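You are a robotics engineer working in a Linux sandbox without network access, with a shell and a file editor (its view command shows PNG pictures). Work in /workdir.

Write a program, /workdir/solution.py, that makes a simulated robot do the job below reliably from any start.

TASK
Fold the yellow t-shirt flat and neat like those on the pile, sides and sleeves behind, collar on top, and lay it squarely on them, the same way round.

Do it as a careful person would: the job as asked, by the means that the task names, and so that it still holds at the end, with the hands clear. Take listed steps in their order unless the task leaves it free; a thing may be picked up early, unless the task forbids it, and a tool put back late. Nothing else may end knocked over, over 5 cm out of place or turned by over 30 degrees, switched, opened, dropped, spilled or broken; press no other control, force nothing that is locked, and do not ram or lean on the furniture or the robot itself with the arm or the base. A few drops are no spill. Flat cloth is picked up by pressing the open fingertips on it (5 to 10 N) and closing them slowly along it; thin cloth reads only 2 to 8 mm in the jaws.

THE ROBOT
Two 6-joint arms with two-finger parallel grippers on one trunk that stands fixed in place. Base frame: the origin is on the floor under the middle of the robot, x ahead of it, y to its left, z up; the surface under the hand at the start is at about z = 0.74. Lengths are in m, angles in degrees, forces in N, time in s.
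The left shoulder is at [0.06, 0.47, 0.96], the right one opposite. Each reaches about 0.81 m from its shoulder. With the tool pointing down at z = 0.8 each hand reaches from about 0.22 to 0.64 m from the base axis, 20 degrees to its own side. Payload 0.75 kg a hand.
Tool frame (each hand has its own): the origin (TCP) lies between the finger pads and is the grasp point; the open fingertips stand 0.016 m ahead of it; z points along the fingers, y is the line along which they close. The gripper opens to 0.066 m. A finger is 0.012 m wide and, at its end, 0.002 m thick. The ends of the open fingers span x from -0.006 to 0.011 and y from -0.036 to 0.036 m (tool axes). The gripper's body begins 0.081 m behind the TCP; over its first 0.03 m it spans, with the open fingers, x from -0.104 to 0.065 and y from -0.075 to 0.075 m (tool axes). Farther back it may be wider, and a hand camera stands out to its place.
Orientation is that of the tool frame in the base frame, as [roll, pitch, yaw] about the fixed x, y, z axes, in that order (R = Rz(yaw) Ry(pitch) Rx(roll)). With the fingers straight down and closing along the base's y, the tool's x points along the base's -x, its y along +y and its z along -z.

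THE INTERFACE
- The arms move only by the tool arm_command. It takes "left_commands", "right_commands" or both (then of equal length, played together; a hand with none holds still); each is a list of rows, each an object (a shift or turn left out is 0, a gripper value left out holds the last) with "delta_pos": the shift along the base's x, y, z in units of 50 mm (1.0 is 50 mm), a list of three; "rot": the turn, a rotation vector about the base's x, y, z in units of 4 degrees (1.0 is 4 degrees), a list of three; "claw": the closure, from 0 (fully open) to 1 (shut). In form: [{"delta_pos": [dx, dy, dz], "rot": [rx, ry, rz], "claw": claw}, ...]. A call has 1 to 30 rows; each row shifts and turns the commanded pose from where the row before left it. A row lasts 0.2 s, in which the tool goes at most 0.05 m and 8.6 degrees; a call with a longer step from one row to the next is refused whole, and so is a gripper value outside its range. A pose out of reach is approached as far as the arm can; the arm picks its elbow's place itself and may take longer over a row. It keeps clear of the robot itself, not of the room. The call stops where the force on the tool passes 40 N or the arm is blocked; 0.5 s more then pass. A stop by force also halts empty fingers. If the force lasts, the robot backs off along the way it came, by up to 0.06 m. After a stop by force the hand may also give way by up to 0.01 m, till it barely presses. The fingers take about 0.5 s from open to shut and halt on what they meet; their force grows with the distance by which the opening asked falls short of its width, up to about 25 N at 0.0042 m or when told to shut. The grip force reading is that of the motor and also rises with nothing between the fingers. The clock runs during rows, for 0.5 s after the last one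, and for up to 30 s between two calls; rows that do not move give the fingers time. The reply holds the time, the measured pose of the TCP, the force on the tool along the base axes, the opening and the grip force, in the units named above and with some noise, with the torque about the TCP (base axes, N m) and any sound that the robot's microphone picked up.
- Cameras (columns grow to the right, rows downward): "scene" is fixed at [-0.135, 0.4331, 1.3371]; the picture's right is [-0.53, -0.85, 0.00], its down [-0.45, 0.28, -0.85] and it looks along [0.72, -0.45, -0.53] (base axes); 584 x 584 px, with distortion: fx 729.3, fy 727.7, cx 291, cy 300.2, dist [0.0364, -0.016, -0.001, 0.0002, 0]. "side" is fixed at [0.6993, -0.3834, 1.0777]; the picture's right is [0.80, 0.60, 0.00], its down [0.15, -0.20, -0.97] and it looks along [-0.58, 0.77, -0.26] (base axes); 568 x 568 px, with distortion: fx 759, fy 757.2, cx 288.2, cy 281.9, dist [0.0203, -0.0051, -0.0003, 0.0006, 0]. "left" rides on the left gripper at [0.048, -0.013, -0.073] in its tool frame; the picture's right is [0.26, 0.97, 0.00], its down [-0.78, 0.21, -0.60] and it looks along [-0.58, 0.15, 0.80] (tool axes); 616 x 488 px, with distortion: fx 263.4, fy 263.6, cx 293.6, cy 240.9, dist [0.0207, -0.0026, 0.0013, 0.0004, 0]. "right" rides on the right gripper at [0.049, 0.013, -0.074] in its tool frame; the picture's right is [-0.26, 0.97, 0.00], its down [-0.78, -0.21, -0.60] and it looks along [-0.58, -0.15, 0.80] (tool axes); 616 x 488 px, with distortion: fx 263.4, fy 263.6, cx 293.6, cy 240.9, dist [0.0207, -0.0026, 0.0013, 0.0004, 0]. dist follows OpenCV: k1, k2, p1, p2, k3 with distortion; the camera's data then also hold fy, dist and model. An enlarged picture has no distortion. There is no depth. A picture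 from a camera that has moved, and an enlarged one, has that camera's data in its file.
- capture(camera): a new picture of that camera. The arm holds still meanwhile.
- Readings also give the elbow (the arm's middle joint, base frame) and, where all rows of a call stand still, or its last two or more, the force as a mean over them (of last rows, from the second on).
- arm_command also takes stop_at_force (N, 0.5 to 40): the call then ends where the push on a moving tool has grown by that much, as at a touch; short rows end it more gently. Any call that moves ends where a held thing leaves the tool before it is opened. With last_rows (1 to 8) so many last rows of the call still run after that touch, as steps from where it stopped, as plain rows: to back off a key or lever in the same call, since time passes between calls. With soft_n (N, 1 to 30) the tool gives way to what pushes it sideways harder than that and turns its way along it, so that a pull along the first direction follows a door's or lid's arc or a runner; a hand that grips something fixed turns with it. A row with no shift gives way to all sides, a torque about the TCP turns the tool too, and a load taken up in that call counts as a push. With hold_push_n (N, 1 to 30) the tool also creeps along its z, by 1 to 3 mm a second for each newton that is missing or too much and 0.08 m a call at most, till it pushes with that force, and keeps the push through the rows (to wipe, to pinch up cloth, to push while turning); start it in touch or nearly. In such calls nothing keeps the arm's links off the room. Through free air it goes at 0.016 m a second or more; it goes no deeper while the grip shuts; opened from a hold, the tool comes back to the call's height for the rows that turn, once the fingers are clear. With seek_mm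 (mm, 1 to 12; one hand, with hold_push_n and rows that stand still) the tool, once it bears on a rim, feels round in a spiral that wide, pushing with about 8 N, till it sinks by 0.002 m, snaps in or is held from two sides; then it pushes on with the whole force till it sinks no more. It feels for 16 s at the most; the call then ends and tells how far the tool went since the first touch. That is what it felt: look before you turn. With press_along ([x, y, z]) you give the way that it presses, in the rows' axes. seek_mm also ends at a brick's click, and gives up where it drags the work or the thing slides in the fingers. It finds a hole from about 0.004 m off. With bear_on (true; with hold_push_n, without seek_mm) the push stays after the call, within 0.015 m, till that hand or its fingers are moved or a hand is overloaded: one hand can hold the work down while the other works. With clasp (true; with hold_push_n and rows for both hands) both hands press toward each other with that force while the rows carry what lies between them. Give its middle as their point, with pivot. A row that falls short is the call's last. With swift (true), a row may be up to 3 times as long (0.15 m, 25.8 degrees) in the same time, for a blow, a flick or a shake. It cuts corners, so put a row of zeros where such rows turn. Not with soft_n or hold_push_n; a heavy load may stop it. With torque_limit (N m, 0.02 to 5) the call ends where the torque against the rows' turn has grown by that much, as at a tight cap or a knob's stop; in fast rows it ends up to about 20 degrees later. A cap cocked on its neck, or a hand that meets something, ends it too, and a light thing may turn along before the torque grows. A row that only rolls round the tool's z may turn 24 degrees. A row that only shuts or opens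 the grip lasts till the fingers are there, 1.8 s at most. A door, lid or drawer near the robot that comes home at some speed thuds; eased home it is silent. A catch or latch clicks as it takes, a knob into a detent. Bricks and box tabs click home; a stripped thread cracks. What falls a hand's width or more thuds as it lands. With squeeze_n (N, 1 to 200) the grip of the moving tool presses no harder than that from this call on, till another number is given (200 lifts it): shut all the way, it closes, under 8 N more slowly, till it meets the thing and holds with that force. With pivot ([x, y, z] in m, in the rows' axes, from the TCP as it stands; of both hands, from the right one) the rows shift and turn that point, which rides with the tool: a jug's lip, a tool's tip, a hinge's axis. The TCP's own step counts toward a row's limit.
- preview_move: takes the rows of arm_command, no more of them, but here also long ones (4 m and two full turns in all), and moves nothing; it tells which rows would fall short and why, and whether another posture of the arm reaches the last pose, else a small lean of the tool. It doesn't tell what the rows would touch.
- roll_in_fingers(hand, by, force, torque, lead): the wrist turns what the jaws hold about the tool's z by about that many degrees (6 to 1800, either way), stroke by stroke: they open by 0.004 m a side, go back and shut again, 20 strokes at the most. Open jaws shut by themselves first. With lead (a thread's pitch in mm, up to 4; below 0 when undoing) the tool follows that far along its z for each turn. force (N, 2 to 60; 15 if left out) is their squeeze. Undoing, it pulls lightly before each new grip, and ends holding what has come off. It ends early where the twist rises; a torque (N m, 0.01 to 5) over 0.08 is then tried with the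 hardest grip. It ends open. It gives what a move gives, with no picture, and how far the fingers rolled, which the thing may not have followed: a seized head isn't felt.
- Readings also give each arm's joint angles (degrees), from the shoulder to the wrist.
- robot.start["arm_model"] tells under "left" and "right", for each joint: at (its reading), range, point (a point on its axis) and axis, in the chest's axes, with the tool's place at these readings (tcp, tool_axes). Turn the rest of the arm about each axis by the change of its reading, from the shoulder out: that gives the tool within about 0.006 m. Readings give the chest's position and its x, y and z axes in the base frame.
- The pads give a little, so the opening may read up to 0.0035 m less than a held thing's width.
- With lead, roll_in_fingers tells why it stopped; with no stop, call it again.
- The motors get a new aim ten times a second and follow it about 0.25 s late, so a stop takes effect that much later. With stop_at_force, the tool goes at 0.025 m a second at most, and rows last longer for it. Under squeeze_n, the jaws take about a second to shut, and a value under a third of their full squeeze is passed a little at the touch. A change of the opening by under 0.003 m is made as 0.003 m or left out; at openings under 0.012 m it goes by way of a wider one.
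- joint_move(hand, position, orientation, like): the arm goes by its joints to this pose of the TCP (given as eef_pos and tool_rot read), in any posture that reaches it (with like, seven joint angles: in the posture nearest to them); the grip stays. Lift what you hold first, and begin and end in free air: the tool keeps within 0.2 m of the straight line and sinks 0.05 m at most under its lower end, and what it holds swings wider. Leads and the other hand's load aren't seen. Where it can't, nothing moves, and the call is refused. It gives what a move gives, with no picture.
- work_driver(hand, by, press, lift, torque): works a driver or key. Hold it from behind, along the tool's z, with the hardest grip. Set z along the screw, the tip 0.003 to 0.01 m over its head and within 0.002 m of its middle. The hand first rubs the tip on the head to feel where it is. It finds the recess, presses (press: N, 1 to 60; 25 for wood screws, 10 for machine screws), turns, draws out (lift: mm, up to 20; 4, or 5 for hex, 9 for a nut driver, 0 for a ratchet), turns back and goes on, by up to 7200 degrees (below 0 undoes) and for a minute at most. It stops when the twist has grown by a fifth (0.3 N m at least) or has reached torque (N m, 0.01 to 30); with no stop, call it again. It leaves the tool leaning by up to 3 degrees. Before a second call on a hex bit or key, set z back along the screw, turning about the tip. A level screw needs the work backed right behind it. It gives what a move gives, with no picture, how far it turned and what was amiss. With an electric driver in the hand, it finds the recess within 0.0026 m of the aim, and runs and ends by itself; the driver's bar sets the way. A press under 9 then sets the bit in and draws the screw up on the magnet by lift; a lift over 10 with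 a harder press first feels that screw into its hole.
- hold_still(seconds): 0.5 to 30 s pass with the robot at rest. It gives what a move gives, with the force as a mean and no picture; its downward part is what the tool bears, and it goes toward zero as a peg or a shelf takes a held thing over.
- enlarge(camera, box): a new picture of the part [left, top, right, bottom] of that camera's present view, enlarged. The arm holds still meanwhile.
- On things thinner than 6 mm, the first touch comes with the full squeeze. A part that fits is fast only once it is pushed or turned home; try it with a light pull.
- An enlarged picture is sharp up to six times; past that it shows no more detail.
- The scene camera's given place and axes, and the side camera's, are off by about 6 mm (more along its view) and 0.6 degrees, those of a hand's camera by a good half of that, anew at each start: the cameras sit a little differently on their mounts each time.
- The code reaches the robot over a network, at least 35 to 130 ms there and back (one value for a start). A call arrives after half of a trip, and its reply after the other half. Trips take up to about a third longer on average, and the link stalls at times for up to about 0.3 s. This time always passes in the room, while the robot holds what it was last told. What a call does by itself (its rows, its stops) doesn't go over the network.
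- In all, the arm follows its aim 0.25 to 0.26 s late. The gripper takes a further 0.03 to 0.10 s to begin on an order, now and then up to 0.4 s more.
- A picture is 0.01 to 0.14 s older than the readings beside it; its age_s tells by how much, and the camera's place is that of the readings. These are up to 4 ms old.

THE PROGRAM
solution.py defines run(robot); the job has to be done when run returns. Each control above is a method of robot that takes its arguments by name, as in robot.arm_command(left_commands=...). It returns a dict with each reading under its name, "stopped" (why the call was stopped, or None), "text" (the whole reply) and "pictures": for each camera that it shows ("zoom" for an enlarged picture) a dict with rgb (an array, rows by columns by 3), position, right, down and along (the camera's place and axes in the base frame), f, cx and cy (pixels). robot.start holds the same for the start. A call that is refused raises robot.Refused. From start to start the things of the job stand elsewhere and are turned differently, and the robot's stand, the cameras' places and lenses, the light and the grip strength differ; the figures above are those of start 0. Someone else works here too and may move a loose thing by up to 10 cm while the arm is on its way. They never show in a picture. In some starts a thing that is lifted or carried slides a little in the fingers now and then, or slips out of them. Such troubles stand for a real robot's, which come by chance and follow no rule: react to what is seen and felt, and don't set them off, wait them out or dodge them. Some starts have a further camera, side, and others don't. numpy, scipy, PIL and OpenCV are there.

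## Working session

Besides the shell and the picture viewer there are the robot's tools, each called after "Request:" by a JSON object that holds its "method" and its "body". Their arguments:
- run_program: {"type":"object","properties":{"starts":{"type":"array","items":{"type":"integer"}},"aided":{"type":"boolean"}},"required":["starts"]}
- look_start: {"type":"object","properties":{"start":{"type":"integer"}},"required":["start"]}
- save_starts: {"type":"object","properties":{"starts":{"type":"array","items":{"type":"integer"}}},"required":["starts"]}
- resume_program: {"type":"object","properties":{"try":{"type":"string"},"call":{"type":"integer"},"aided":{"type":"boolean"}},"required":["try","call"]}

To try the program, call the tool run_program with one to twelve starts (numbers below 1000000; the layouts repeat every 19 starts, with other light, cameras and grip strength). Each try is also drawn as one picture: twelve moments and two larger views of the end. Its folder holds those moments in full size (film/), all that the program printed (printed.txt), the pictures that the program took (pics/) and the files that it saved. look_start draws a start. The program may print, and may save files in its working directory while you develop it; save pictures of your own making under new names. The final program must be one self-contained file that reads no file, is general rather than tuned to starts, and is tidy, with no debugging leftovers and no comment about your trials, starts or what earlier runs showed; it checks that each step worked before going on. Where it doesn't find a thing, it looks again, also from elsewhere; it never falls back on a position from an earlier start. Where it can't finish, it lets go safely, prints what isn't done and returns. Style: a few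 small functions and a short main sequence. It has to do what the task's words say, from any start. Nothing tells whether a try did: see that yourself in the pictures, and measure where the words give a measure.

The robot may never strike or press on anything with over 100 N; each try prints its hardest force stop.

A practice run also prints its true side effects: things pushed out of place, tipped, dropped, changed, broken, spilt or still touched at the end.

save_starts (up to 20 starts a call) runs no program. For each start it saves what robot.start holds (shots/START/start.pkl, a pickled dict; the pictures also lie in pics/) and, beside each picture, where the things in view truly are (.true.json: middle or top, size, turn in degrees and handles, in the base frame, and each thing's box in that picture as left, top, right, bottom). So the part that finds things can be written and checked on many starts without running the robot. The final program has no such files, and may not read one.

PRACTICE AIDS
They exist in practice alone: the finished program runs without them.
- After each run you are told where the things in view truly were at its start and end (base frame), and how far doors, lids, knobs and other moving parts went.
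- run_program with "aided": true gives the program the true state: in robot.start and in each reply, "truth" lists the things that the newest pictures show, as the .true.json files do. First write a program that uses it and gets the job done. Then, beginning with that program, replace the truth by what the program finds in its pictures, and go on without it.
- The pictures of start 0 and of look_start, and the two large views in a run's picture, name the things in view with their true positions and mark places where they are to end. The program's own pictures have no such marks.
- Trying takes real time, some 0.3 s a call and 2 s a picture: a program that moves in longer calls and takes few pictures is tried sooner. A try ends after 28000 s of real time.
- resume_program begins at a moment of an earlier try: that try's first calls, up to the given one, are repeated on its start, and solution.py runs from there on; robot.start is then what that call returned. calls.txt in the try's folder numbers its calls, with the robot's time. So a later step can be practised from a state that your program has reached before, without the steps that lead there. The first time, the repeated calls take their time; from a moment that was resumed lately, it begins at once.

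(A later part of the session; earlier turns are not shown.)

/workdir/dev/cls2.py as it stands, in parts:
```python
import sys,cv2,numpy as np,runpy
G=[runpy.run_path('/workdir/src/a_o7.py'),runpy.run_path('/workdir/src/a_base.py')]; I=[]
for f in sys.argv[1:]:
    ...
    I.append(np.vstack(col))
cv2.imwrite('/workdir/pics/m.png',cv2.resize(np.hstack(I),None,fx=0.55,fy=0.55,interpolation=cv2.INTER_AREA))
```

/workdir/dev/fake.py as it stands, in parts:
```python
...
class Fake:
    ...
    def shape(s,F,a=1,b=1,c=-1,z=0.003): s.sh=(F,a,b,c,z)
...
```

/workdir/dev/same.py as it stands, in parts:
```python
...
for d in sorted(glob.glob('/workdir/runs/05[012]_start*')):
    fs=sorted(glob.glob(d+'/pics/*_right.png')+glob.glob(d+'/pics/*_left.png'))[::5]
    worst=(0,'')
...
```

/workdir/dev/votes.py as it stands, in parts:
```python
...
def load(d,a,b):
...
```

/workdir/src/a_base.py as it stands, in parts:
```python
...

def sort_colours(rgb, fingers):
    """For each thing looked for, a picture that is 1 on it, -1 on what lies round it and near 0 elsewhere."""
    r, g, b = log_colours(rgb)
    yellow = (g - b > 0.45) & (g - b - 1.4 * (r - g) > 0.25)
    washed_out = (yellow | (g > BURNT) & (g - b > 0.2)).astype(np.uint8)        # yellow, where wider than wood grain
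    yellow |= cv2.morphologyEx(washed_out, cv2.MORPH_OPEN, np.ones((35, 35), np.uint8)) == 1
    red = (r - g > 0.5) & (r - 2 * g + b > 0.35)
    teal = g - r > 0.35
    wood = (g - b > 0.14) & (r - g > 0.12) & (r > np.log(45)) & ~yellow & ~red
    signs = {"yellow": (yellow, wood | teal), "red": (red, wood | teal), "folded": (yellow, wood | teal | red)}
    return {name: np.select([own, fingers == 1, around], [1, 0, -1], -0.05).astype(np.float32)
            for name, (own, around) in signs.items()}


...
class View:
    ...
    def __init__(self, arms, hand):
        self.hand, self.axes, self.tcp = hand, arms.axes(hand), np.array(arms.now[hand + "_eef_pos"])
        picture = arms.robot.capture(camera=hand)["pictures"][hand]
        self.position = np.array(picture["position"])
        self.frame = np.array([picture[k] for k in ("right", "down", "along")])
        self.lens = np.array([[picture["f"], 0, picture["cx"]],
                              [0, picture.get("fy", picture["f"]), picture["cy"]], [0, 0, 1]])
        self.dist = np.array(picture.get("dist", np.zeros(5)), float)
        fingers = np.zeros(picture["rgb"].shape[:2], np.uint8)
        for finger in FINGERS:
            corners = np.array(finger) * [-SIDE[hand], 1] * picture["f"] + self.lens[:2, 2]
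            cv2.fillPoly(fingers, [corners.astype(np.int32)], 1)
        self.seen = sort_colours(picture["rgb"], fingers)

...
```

Request:
{"method": "run_program", "body": {"starts": [200,201,202,203,204,205,206,207,208,209,210,211]}}

```text
start 200: the program ran to its end; ended at 232 s after 196 calls; force stops 1, the hardest at 40 N; side effects: none; picture: runs/060_start200/film.png
truly, at the start (base frame, m): yellow t-shirt middle [0.424, 0.115, 0.742], its own corners (two of the hem, then the upper outer ends) [[0.181, 0.265, 0.742], [0.205, -0.067, 0.742], [0.557, -0.128, 0.743], [0.521, 0.375, 0.743]], the middle of its top edge [0.626, 0.13, 0.742], 100% lying open; folded red t-shirt middle [0.33, -0.399, 0.771], turned -86.0 degrees; folded teal t-shirt middle [0.331, -0.394, 0.75], turned -89.0 degrees
truly, at the end (base frame, m): yellow t-shirt middle [0.326, -0.413, 0.793], its own corners (two of the hem, then the upper outer ends) [[0.426, -0.399, 0.783], [0.432, -0.443, 0.783], [0.352, -0.364, 0.791], [0.346, -0.441, 0.782]], the middle of its top edge [0.437, -0.415, 0.788], 28% lying open; folded red t-shirt middle [0.332, -0.411, 0.771], turned -90.0 degrees; folded teal t-shirt middle [0.331, -0.409, 0.75], turned -90.0 degrees

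start 201: the program ran to its end; ended at 212 s after 182 calls; force stops 0; side effects: none; picture: runs/060_start201/film.png
truly, at the start (base frame, m): yellow t-shirt middle [0.497, 0.162, 0.742], its own corners (two of the hem, then the upper outer ends) [[0.273, 0.337, 0.742], [0.259, 0.005, 0.742], [0.602, -0.095, 0.743], [0.622, 0.409, 0.743]], the middle of its top edge [0.7, 0.153, 0.742], 100% lying open; folded red t-shirt middle [0.43, -0.306, 0.771], turned -72.0 degrees; folded teal t-shirt middle [0.428, -0.3, 0.75], turned -75.0 degrees
truly, at the end (base frame, m): yellow t-shirt middle [0.417, -0.3, 0.793], its own corners (two of the hem, then the upper outer ends) [[0.49, -0.255, 0.783], [0.514, -0.302, 0.783], [0.454, -0.248, 0.795], [0.447, -0.322, 0.782]], the middle of its top edge [0.529, -0.266, 0.783], 29% lying open; folded red t-shirt middle [0.424, -0.301, 0.771], turned -74.0 degrees; folded teal t-shirt middle [0.424, -0.298, 0.75], turned -74.0 degrees

start 202: the program ran to its end; ended at 243 s after 198 calls; force stops 1, the hardest at 40 N; side effects: none; picture: runs/060_start202/film.png
truly, at the start (base frame, m): yellow t-shirt middle [0.414, -0.043, 0.742], its own corners (two of the hem, then the upper outer ends) [[0.186, 0.128, 0.742], [0.179, -0.205, 0.742], [0.524, -0.298, 0.743], [0.534, 0.207, 0.743]], the middle of its top edge [0.617, -0.047, 0.742], 100% lying open; folded red t-shirt middle [0.433, -0.473, 0.771], turned -66.0 degrees; folded teal t-shirt middle [0.43, -0.472, 0.75], turned -68.0 degrees
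truly, at the end (base frame, m): yellow t-shirt middle [0.435, -0.479, 0.792], its own corners (two of the hem, then the upper outer ends) [[0.517, -0.424, 0.783], [0.539, -0.489, 0.783], [0.444, -0.429, 0.791], [0.489, -0.501, 0.783]], the middle of its top edge [0.548, -0.455, 0.785], 30% lying open; folded red t-shirt middle [0.443, -0.471, 0.771], turned -74.0 degrees; folded teal t-shirt middle [0.442, -0.468, 0.75], turned -74.0 degrees

start 203: the program ran to its end; ended at 237 s after 192 calls; force stops 0; side effects: none; picture: runs/060_start203/film.png
truly, at the start (base frame, m): yellow t-shirt middle [0.442, -0.027, 0.742], its own corners (two of the hem, then the upper outer ends) [[0.217, 0.148, 0.742], [0.204, -0.185, 0.742], [0.547, -0.284, 0.743], [0.567, 0.22, 0.743]], the middle of its top edge [0.645, -0.035, 0.742], 100% lying open; folded red t-shirt middle [0.425, -0.459, 0.771], turned -99.0 degrees; folded teal t-shirt middle [0.423, -0.46, 0.75], turned -102.0 degrees
truly, at the end (base frame, m): yellow t-shirt middle [0.414, -0.461, 0.793], its own corners (two of the hem, then the upper outer ends) [[0.508, -0.448, 0.783], [0.5, -0.485, 0.783], [0.45, -0.419, 0.791], [0.441, -0.499, 0.783]], the middle of its top edge [0.53, -0.465, 0.781], 29% lying open; folded red t-shirt middle [0.417, -0.458, 0.771], turned -92.0 degrees; folded teal t-shirt middle [0.419, -0.456, 0.75], turned -92.0 degrees

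start 204: the program ran to its end; ended at 273 s after 233 calls; force stops 0; side effects: none; picture: runs/060_start204/film.png
truly, at the start (base frame, m): yellow t-shirt middle [0.443, 0.045, 0.742], its own corners (two of the hem, then the upper outer ends) [[0.223, 0.226, 0.742], [0.202, -0.106, 0.742], [0.542, -0.214, 0.743], [0.574, 0.29, 0.743]], the middle of its top edge [0.646, 0.033, 0.742], 100% lying open; folded red t-shirt middle [0.423, -0.443, 0.771], turned -114.0 degrees; folded teal t-shirt middle [0.421, -0.434, 0.75], turned -117.0 degrees
truly, at the end (base frame, m): yellow t-shirt middle [0.424, -0.446, 0.793], its own corners (two of the hem, then the upper outer ends) [[0.507, -0.47, 0.783], [0.501, -0.507, 0.783], [0.481, -0.424, 0.792], [0.428, -0.5, 0.782]], the middle of its top edge [0.534, -0.483, 0.783], 29% lying open; folded red t-shirt middle [0.429, -0.444, 0.771], turned -110.0 degrees; folded teal t-shirt middle [0.433, -0.45, 0.75], turned -110.0 degrees

start 205: the program ran to its end; ended at 264 s after 215 calls; force stops 0; side effects: none; picture: runs/060_start205/film.png
truly, at the start (base frame, m): yellow t-shirt middle [0.47, -0.056, 0.742], its own corners (two of the hem, then the upper outer ends) [[0.194, 0.017, 0.742], [0.313, -0.294, 0.742], [0.667, -0.251, 0.743], [0.486, 0.221, 0.743]], the middle of its top edge [0.659, 0.017, 0.742], 100% lying open; folded red t-shirt middle [0.5, -0.512, 0.771], turned -97.0 degrees; folded teal t-shirt middle [0.498, -0.514, 0.75], turned -99.0 degrees
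truly, at the end (base frame, m): yellow t-shirt middle [0.481, -0.523, 0.792], its own corners (two of the hem, then the upper outer ends) [[0.576, -0.516, 0.783], [0.566, -0.557, 0.783], [0.51, -0.48, 0.791], [0.514, -0.565, 0.782]], the middle of its top edge [0.593, -0.533, 0.783], 29% lying open; folded red t-shirt middle [0.486, -0.519, 0.771], turned -95.0 degrees; folded teal t-shirt middle [0.486, -0.522, 0.75], turned -95.0 degrees

start 206: the program ran to its end; ended at 244 s after 200 calls; force stops 0; side effects: none; picture: runs/060_start206/film.png
truly, at the start (base frame, m): yellow t-shirt middle [0.464, -0.076, 0.742], its own corners (two of the hem, then the upper outer ends) [[0.248, 0.11, 0.742], [0.219, -0.222, 0.742], [0.557, -0.337, 0.743], [0.6, 0.166, 0.743]], the middle of its top edge [0.666, -0.093, 0.742], 100% lying open; folded red t-shirt middle [0.445, -0.492, 0.771], turned -79.0 degrees; folded teal t-shirt middle [0.445, -0.482, 0.75], turned -81.0 degrees
truly, at the end (base frame, m): yellow t-shirt middle [0.438, -0.498, 0.793], its own corners (two of the hem, then the upper outer ends) [[0.552, -0.463, 0.783], [0.529, -0.504, 0.791], [0.471, -0.446, 0.794], [0.455, -0.541, 0.782]], the middle of its top edge [0.543, -0.485, 0.795], 27% lying open; folded red t-shirt middle [0.444, -0.502, 0.771], turned -83.0 degrees; folded teal t-shirt middle [0.448, -0.494, 0.75], turned -84.0 degrees

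start 207: the program ran to its end; ended at 241 s after 202 calls; force stops 0; side effects: none; picture: runs/060_start207/film.png
truly, at the start (base frame, m): yellow t-shirt middle [0.469, 0.027, 0.742], its own corners (two of the hem, then the upper outer ends) [[0.316, 0.268, 0.742], [0.192, -0.041, 0.742], [0.481, -0.25, 0.743], [0.67, 0.218, 0.743]], the middle of its top edge [0.657, -0.049, 0.742], 100% lying open; folded red t-shirt middle [0.502, -0.394, 0.771], turned -76.0 degrees; folded teal t-shirt middle [0.501, -0.385, 0.75], turned -79.0 degrees
truly, at the end (base frame, m): yellow t-shirt middle [0.496, -0.384, 0.793], its own corners (two of the hem, then the upper outer ends) [[0.584, -0.336, 0.783], [0.59, -0.387, 0.783], [0.523, -0.335, 0.792], [0.529, -0.41, 0.782]], the middle of its top edge [0.607, -0.353, 0.783], 29% lying open; folded red t-shirt middle [0.5, -0.385, 0.771], turned -77.0 degrees; folded teal t-shirt middle [0.499, -0.379, 0.75], turned -78.0 degrees

start 208: the program ran to its end; ended at 271 s after 240 calls; force stops 0; side effects: none; picture: runs/060_start208/film.png
truly, at the start (base frame, m): yellow t-shirt middle [0.468, 0.099, 0.742], its own corners (two of the hem, then the upper outer ends) [[0.227, 0.251, 0.742], [0.247, -0.081, 0.742], [0.598, -0.145, 0.743], [0.566, 0.358, 0.743]], the middle of its top edge [0.671, 0.112, 0.742], 100% lying open; folded red t-shirt middle [0.563, -0.354, 0.771], turned -114.0 degrees; folded teal t-shirt middle [0.561, -0.345, 0.75], turned -117.0 degrees
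truly, at the end (base frame, m): yellow t-shirt middle [0.556, -0.362, 0.793], its own corners (two of the hem, then the upper outer ends) [[0.643, -0.378, 0.783], [0.624, -0.426, 0.783], [0.596, -0.361, 0.79], [0.566, -0.407, 0.782]], the middle of its top edge [0.665, -0.406, 0.783], 29% lying open; folded red t-shirt middle [0.568, -0.358, 0.771], turned -116.0 degrees; folded teal t-shirt middle [0.569, -0.361, 0.75], turned -115.0 degrees

start 209: the program ran to its end; ended at 255 s after 212 calls; force stops 0; side effects: none; picture: runs/060_start209/film.png
truly, at the start (base frame, m): yellow t-shirt middle [0.449, 0.121, 0.742], its own corners (two of the hem, then the upper outer ends) [[0.229, 0.302, 0.742], [0.207, -0.03, 0.742], [0.547, -0.139, 0.743], [0.58, 0.365, 0.743]], the middle of its top edge [0.652, 0.107, 0.742], 100% lying open; folded red t-shirt middle [0.517, -0.366, 0.771], turned -92.0 degrees; folded teal t-shirt middle [0.515, -0.365, 0.75], turned -95.0 degrees
truly, at the end (base frame, m): yellow t-shirt middle [0.502, -0.356, 0.792], its own corners (two of the hem, then the upper outer ends) [[0.599, -0.323, 0.783], [0.606, -0.394, 0.784], [0.537, -0.315, 0.791], [0.527, -0.388, 0.783]], the middle of its top edge [0.611, -0.364, 0.786], 29% lying open; folded red t-shirt middle [0.509, -0.357, 0.771], turned -89.0 degrees; folded teal t-shirt middle [0.513, -0.356, 0.75], turned -89.0 degrees

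start 210: the program ran to its end; ended at 251 s after 206 calls; force stops 0; side effects: none; picture: runs/060_start210/film.png
truly, at the start (base frame, m): yellow t-shirt middle [0.471, 0.036, 0.742], its own corners (two of the hem, then the upper outer ends) [[0.315, 0.274, 0.742], [0.195, -0.036, 0.742], [0.487, -0.241, 0.743], [0.669, 0.23, 0.743]], the middle of its top edge [0.66, -0.038, 0.742], 100% lying open
truly, at the end (base frame, m): yellow t-shirt middle [0.473, -0.47, 0.792], its own corners (two of the hem, then the upper outer ends) [[0.578, -0.42, 0.783], [0.559, -0.504, 0.783], [0.507, -0.454, 0.798], [0.505, -0.492, 0.782]], the middle of its top edge [0.583, -0.479, 0.783], 30% lying open; folded red t-shirt middle [0.482, -0.463, 0.771], turned -94.0 degrees; folded teal t-shirt middle [0.482, -0.465, 0.75], turned -95.0 degrees

start 211: the program ran to its end; ended at 241 s after 201 calls; force stops 0; side effects: none; picture: runs/060_start211/film.png
truly, at the start (base frame, m): yellow t-shirt middle [0.457, -0.081, 0.742], its own corners (two of the hem, then the upper outer ends) [[0.254, 0.119, 0.742], [0.203, -0.21, 0.742], [0.532, -0.348, 0.743], [0.609, 0.151, 0.743]], the middle of its top edge [0.657, -0.112, 0.742], 100% lying open; folded red t-shirt middle [0.334, -0.563, 0.771], turned -84.0 degrees; folded teal t-shirt middle [0.335, -0.556, 0.75], turned -86.0 degrees
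truly, at the end (base frame, m): yellow t-shirt middle [0.35, -0.546, 0.792], its own corners (two of the hem, then the upper outer ends) [[0.445, -0.53, 0.783], [0.422, -0.597, 0.786], [0.385, -0.519, 0.792], [0.396, -0.589, 0.782]], the middle of its top edge [0.466, -0.549, 0.781], 29% lying open; folded red t-shirt middle [0.35, -0.543, 0.771], turned -91.0 degrees; folded teal t-shirt middle [0.351, -0.542, 0.75], turned -91.0 degrees
```

```bash
cd /workdir; wc -c runs/060*/printed.txt; grep -il "stop" runs/060*/calls.txt; grep -i -B2 -A3 "stopp" runs/060_start200/calls.txt | cut -c1-220 | head -30; grep -i -B2 -A3 "stopp" runs/060_start202/calls.txt | cut -c1-220 | head -30; ls runs/060_start200 runs/060_start200/film; head -5 runs/060_start200/calls.txt | cut -c1-250
```

```text
0 runs/060_start200/printed.txt
0 runs/060_start201/printed.txt
0 runs/060_start202/printed.txt
0 runs/060_start203/printed.txt
0 runs/060_start204/printed.txt
0 runs/060_start205/printed.txt
0 runs/060_start206/printed.txt
0 runs/060_start207/printed.txt
0 runs/060_start208/printed.txt
0 runs/060_start209/printed.txt
0 runs/060_start210/printed.txt
0 runs/060_start211/printed.txt
0 total
runs/060_start200:
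calls.txt
film
film.png
pics
printed.txt
solution.py

runs/060_start200/film:
00_0s.png
01_22s.png
02_39s.png
03_50s.png
04_67s.png
05_86s.png
06_102s.png
07_122s.png
08_148s.png
09_170s.png
10_200s.png
11_232s.png
1 1.6 s arm_command
2 1.6 s capture
3 1.7 s capture
4 3.1 s arm_command
5 3.2 s capture
```

View /workdir/runs/060_start206/film.png

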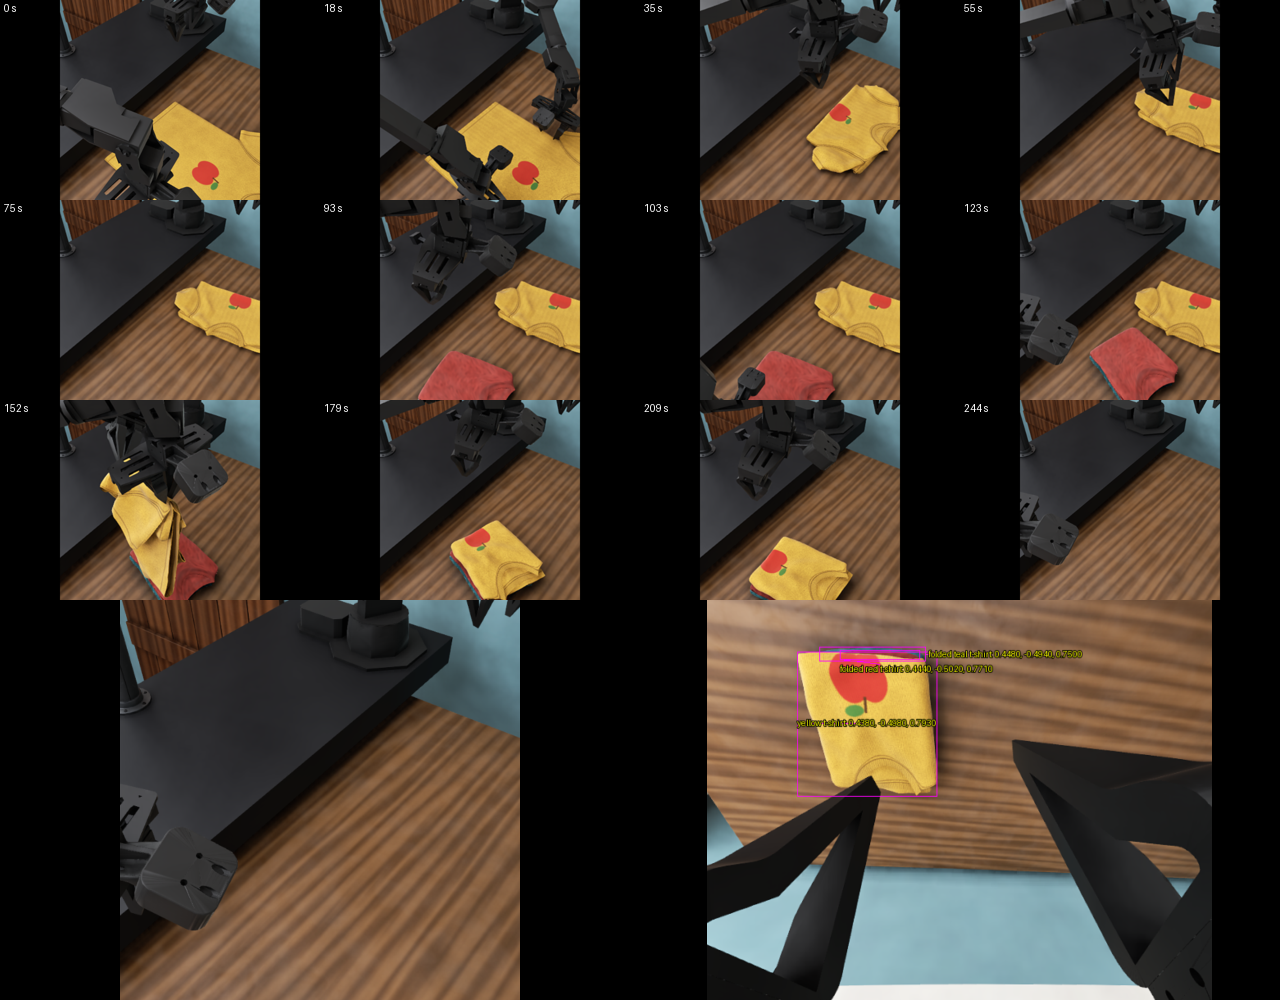

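```bash
cd /workdir; cat > dev/top.py <<'E'
"""Top views of the end state of unaided runs, from the last right-hand pictures."""
import sys,glob,json,cv2,numpy as np,runpy
g=runpy.run_path('/workdir/src/a_base.py')
def warp(f,c,h,z,half=0.16,n=400):
    j=json.load(open(f[:-4]+'.json')); im=cv2.imread(f)
    t=np.linspace(half,-half,n); U,V=np.meshgrid(t,t,indexing='ij'); a=np.radians(h)
    P=np.stack([c[0]+U*np.cos(a)-V*np.sin(a),c[1]+U*np.sin(a)+V*np.cos(a),np.full_like(U,z)],-1)-j['position']
    x,y,w=(P@np.array(j[k]) for k in('right','down','along')); x/=w;y/=w; r2=x*x+y*y; d=j.get('dist',[0,0]); b=1+d[0]*r2+d[1]*r2*r2
    return cv2.remap(im,(x*b*j['f']+j['cx']).astype(np.float32),(y*b*j.get('fy',j['f'])+j['cy']).astype(np.float32),cv2.INTER_CUBIC)
def box(im):
    y=g['sort_colours'](im[:,:,::-1],np.zeros(im.shape[:2],np.uint8))['folded']==1
    line=max(g['blobs'](y)[1],key=cv2.contourArea); return cv2.minAreaRect(line),line
T=[]
for r in sorted(glob.glob('/workdir/runs/'+sys.argv[1]+'_*')):
    fs=sorted(glob.glob(r+'/pics/*_right.png'))[-3:]; f=fs[int(sys.argv[2]) if len(sys.argv)>2 else 1]
    j=json.load(open(f[:-4]+'.json')); c=np.array([0.45,j['position'][1]]); h=0; z=0.794
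    for half in (0.3,0.2):
        (px,py),_,ang=box(warp(f,c,h,z,half))[0]; s=2*half/399; a=np.radians(h); u,v=half-py*s,half-px*s
        c=c+[u*np.cos(a)-v*np.sin(a),u*np.sin(a)+v*np.cos(a)]; h-=(ang+45)%90-45
    im=warp(f,c,h,z); (_,size,ang),line=box(im); size=sorted(np.array(size)*0.32/399*1000)[::-1]
    fill=cv2.contourArea(line)*(0.32/399*1000)**2/size[0]/size[1]
    cv2.putText(im,'%s %.0fx%.0f fill %.2f'%(r.split('start')[1],*size,fill),(4,18),0,0.6,(0,255,0),2); T.append(im)
while len(T)%4: T.append(T[0]*0)
cv2.imwrite('/workdir/pics/m.png',np.vstack([np.hstack(T[i:i+4]) for i in range(0,len(T),4)]))
E
python dev/top.py 060 1
```

```text
(no output)
```

View /workdir/pics/m.png

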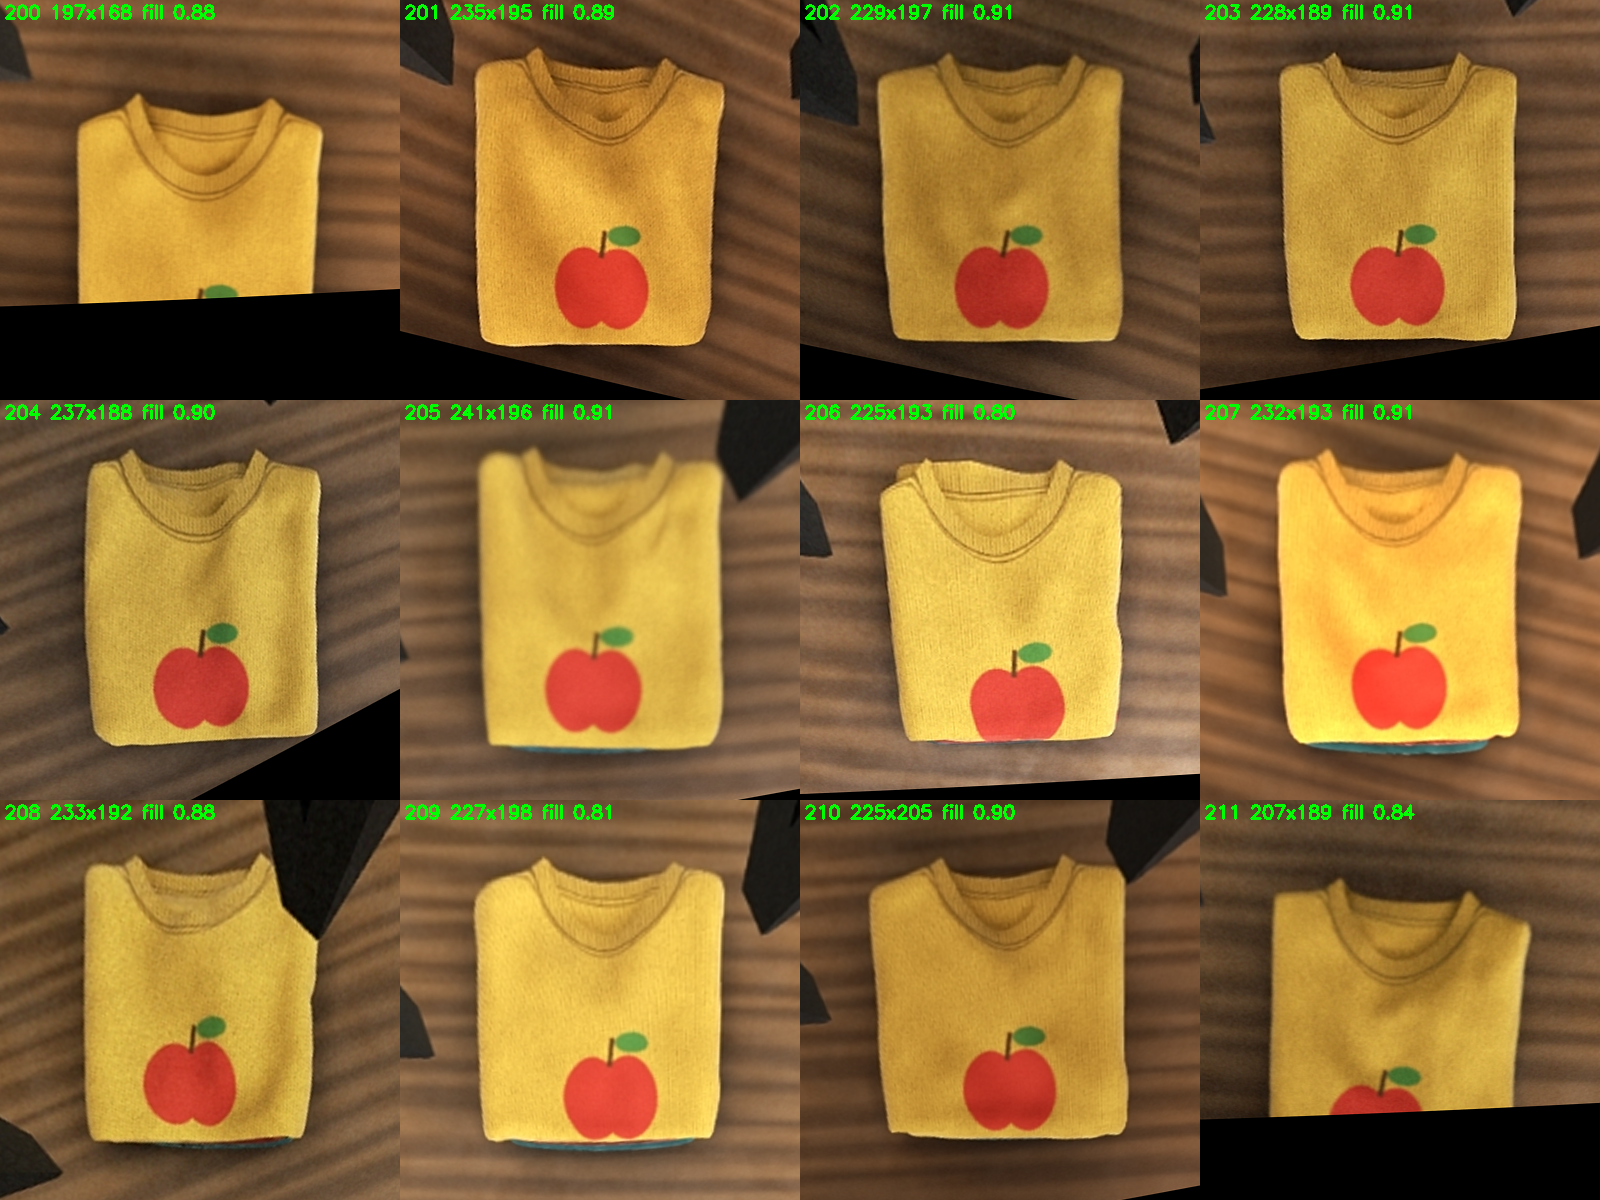

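```bash
cd /workdir; python - <<'E'
import re
s=open('dev/top.py').read()
s=s.replace("fs=sorted(glob.glob(r+'/pics/*_right.png'))[-3:]; f=fs[int(sys.argv[2]) if len(sys.argv)>2 else 1]",
"fs=sorted(glob.glob(r+'/pics/*_right.png'))[-3:]; fs.sort(key=lambda f:json.load(open(f[:-4]+'.json'))['position'][0]); f=fs[int(sys.argv[2])]")
open('dev/top.py','w').write(s)
E
python dev/top.py 060 0; for s in 200 202 206; do echo == $s; awk '{printf "%s:%s%s ", $1,$2,($4=="capture"?"c":"")}' runs/060_start$s/calls.txt; echo; done
```

```text
== 200
1:1.6 2:1.6c 3:1.7c 4:3.1 5:3.2c 6:3.3c 7:4.5 8:4.5c 9:4.6c 10:7.3 11:7.3c 12:7.4c 13:10.1 14:10.2c 15:10.3c 16:11.5 17:12.2 18:13.0 19:14.4 20:15.4 21:16.3 22:21.9 23:24.6 24:28.0 25:29.2 26:30.8 27:33.7 28:33.8c 29:33.9c 30:35.3 31:35.3c 32:35.4c 33:36.6 34:36.7c 35:36.8c 36:39.2 37:39.2c 38:39.3c 39:40.5 40:41.3 41:42.7 42:43.7 43:44.7 44:50.5 45:51.7 46:55.1 47:55.2c 48:55.3c 49:56.5 50:56.5c 51:56.6c 52:58.0 53:58.1c 54:58.2c 55:60.4 56:61.6 57:61.7c 58:62.9 59:62.9c 60:64.1 61:64.2c 62:67.5 63:67.5c 64:68.7 65:70.1 66:71.1 67:72.1 68:73.0 69:74.0 70:75.0 71:75.8 72:77.0 73:78.1 74:79.3 75:80.5 76:81.7 77:82.8 78:85.9 79:86.7 80:88.7 81:88.8c 82:90.0 83:90.0c 84:91.4 85:91.6c 86:94.5 87:94.5c 88:95.8 89:96.5 90:97.9 91:98.9 92:99.9 93:100.8 94:101.8 95:102.8 96:103.6 97:104.7 98:105.9 99:107.3 100:109.7 101:109.8c 102:111.1 103:111.2c 104:112.6 105:112.7c 106:114.7 107:117.5 108:117.6c 109:120.2 110:122.3 111:122.4c 112:122.5c 113:123.9 114:123.9c 115:124.0c 116:125.2 117:125.3c 118:125.4c 119:129.6 120:129.6c 121:129.7c 122:130.9 123:131.7 124:132.5 125:133.8 126:134.8 127:140.4 128:145.0 129:148.0 130:150.5 131:151.5 132:153.4 133:155.0 134:158.0 135:160.2 136:160.2c 137:161.7 138:161.7c 139:163.0 140:163.1c 141:169.7 142:170.5 143:172.7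 144:172.7c 145:174.2 146:174.3c 147:175.5 148:175.6c 149:176.6 150:176.7c 151:177.9 152:178.0c 153:179.3 154:179.4c 155:181.7 156:185.3 157:185.3c 158:186.5 159:187.9 160:188.9 161:189.9 162:190.6 163:191.8 164:193.1 165:194.7 166:197.8 167:199.8 168:199.9c 169:201.1 170:201.1c 171:202.5 172:202.6c 173:207.3 174:207.3c 175:208.5 176:209.9 177:210.9 178:211.9 179:212.8 180:213.6 181:214.8 182:216.0 183:217.2 184:218.4 185:219.2 186:220.0 187:221.2 188:222.1 189:223.7 190:227.7 191:227.8c 192:229.0 193:229.0c 194:230.2 195:230.3c 196:231.7 
== 202
1:1.6 2:1.7c 3:1.9c 4:3.4 5:3.5c 6:3.7c 7:5.0 8:5.1c 9:5.3c 10:8.0 11:8.1c 12:8.2c 13:11.1 14:11.2c 15:11.3c 16:12.6 17:13.5 18:14.3 19:15.7 20:16.8 21:22.4 22:25.2 23:28.6 24:29.7 25:31.3 26:34.3 27:34.4c 28:34.6c 29:36.0 30:36.1c 31:36.3c 32:37.5 33:37.7c 34:37.8c 35:40.2 36:40.4c 37:40.5c 38:41.8 39:42.6 40:43.4 41:44.9 42:45.9 43:46.9 44:52.8 45:54.0 46:57.4 47:57.5c 48:57.7c 49:58.9 50:59.0c 51:59.2c 52:60.6 53:60.8c 54:60.9c 55:63.1 56:64.4 57:64.5c 58:65.7 59:65.9c 60:67.1 61:67.2c 62:71.2 63:71.3c 64:72.5 65:74.0 66:75.0 67:76.0 68:76.9 69:78.2 70:79.5 71:80.7 72:81.9 73:83.1 74:84.4 75:85.2 76:86.0 77:87.2 78:90.8 79:91.7 80:93.5 81:93.6c 82:94.8 83:95.0c 84:96.2 85:96.3c 86:99.5 87:99.6c 88:101.0 89:101.8 90:103.3 91:104.3 92:105.3 93:106.3 94:107.2 95:108.5 96:109.9 97:110.9 98:112.3 99:115.1 100:115.2c 101:116.6 102:116.8c 103:118.0 104:118.1c 105:120.2 106:123.0 107:123.2c 108:125.8 109:128.1 110:128.2c 111:128.3c 112:129.8 113:129.9c 114:130.0c 115:131.3 116:131.4c 117:131.6c 118:135.8 119:135.9c 120:136.1c 121:137.3 122:138.2 123:139.0 124:140.4 125:141.6 126:142.6 127:148.2 128:153.3 129:156.3 130:158.9 131:160.2 132:162.3 133:163.9 134:166.9 135:169.0 136:169.1c 137:170.3 138:170.4c 139:171.9 140:172.0c 141:178.5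 142:180.5 143:180.6c 144:182.1 145:182.2c 146:183.4 147:183.6c 148:184.6 149:184.8c 150:186.0 151:186.1c 152:187.6 153:187.7c 154:190.0 155:193.6 156:193.8c 157:195.0 158:195.8 159:196.7 160:198.1 161:199.1 162:200.1 163:200.9 164:202.2 165:203.2 166:204.6 167:207.4 168:209.3 169:209.4c 170:210.6 171:210.8c 172:212.0 173:212.1c 174:216.7 175:216.8c 176:218.0 177:218.9 178:220.3 179:221.3 180:222.3 181:223.2 182:224.4 183:225.6 184:226.8 185:228.1 186:228.9 187:229.7 188:230.9 189:232.2 190:233.4 191:234.8 192:238.4 193:238.5c 194:239.8 195:239.9c 196:241.2 197:241.3c 198:242.9 
== 206
1:2.2 2:2.4c 3:2.5c 4:4.0 5:4.1c 6:4.3c 7:5.7 8:5.8c 9:6.0c 10:8.7 11:8.8c 12:9.0c 13:11.9 14:12.1c 15:12.2c 16:13.5 17:14.3 18:15.2 19:16.6 20:17.7 21:18.7 22:20.6 23:23.4 24:26.9 25:27.9 26:29.5 27:32.6 28:32.7c 29:32.9c 30:34.4 31:34.5c 32:34.6c 33:35.9 34:36.0c 35:36.2c 36:38.7 37:38.8c 38:39.0c 39:40.3 40:41.1 41:42.0 42:43.4 43:44.5 44:50.3 45:51.6 46:55.0 47:55.4c 48:55.5c 49:56.8 50:57.0c 51:57.1c 52:58.5 53:58.7c 54:58.8c 55:61.1 56:62.4 57:62.5c 58:63.8 59:63.9c 60:65.2 61:65.3c 62:69.0 63:69.1c 64:70.4 65:71.2 66:72.7 67:73.8 68:74.8 69:75.8 70:76.7 71:77.9 72:79.3 73:80.6 74:81.8 75:83.1 76:84.3 77:85.4 78:86.8 79:90.1 80:90.2c 81:91.5 82:91.6c 83:92.9 84:93.0c 85:96.6 86:96.7c 87:98.0 88:98.8 89:100.3 90:101.3 91:102.4 92:103.4 93:104.3 94:105.6 95:106.8 96:108.1 97:109.6 98:112.0 99:112.1c 100:113.6 101:113.8c 102:115.3 103:115.4c 104:117.5 105:120.4 106:120.5c 107:123.3 108:125.5 109:125.7c 110:125.8c 111:127.3 112:127.5c 113:127.6c 114:128.9 115:129.0c 116:129.2c 117:133.4 118:133.5c 119:133.7c 120:135.0 121:135.8 122:136.7 123:138.1 124:139.1 125:140.2 126:141.2 127:146.9 128:151.8 129:154.9 130:157.7 131:158.8 132:159.8 133:161.5 134:164.5 135:166.8 136:166.9c 137:168.2 138:168.3c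 139:169.9 140:170.0c 141:176.8 142:178.8 143:178.9c 144:180.4 145:180.5c 146:181.8 147:181.9c 148:183.0 149:183.2c 150:184.4 151:184.6c 152:186.0 153:186.1c 154:188.6 155:192.1 156:192.2c 157:193.5 158:194.3 159:195.2 160:196.6 161:197.7 162:198.8 163:199.6 164:200.8 165:202.1 166:203.1 167:204.6 168:207.2 169:209.1 170:209.3c 171:210.6 172:210.7c 173:211.9 174:212.1c 175:216.2 176:216.4c 177:217.7 178:219.1 179:220.2 180:221.2 181:222.3 182:223.1 183:224.4 184:225.6 185:226.9 186:228.1 187:229.0 188:229.8 189:231.1 190:232.3 191:233.6 192:234.6 193:236.0 194:239.8 195:240.0c 196:241.3 197:241.4c 198:242.8 199:242.9c 200:244.4 
```

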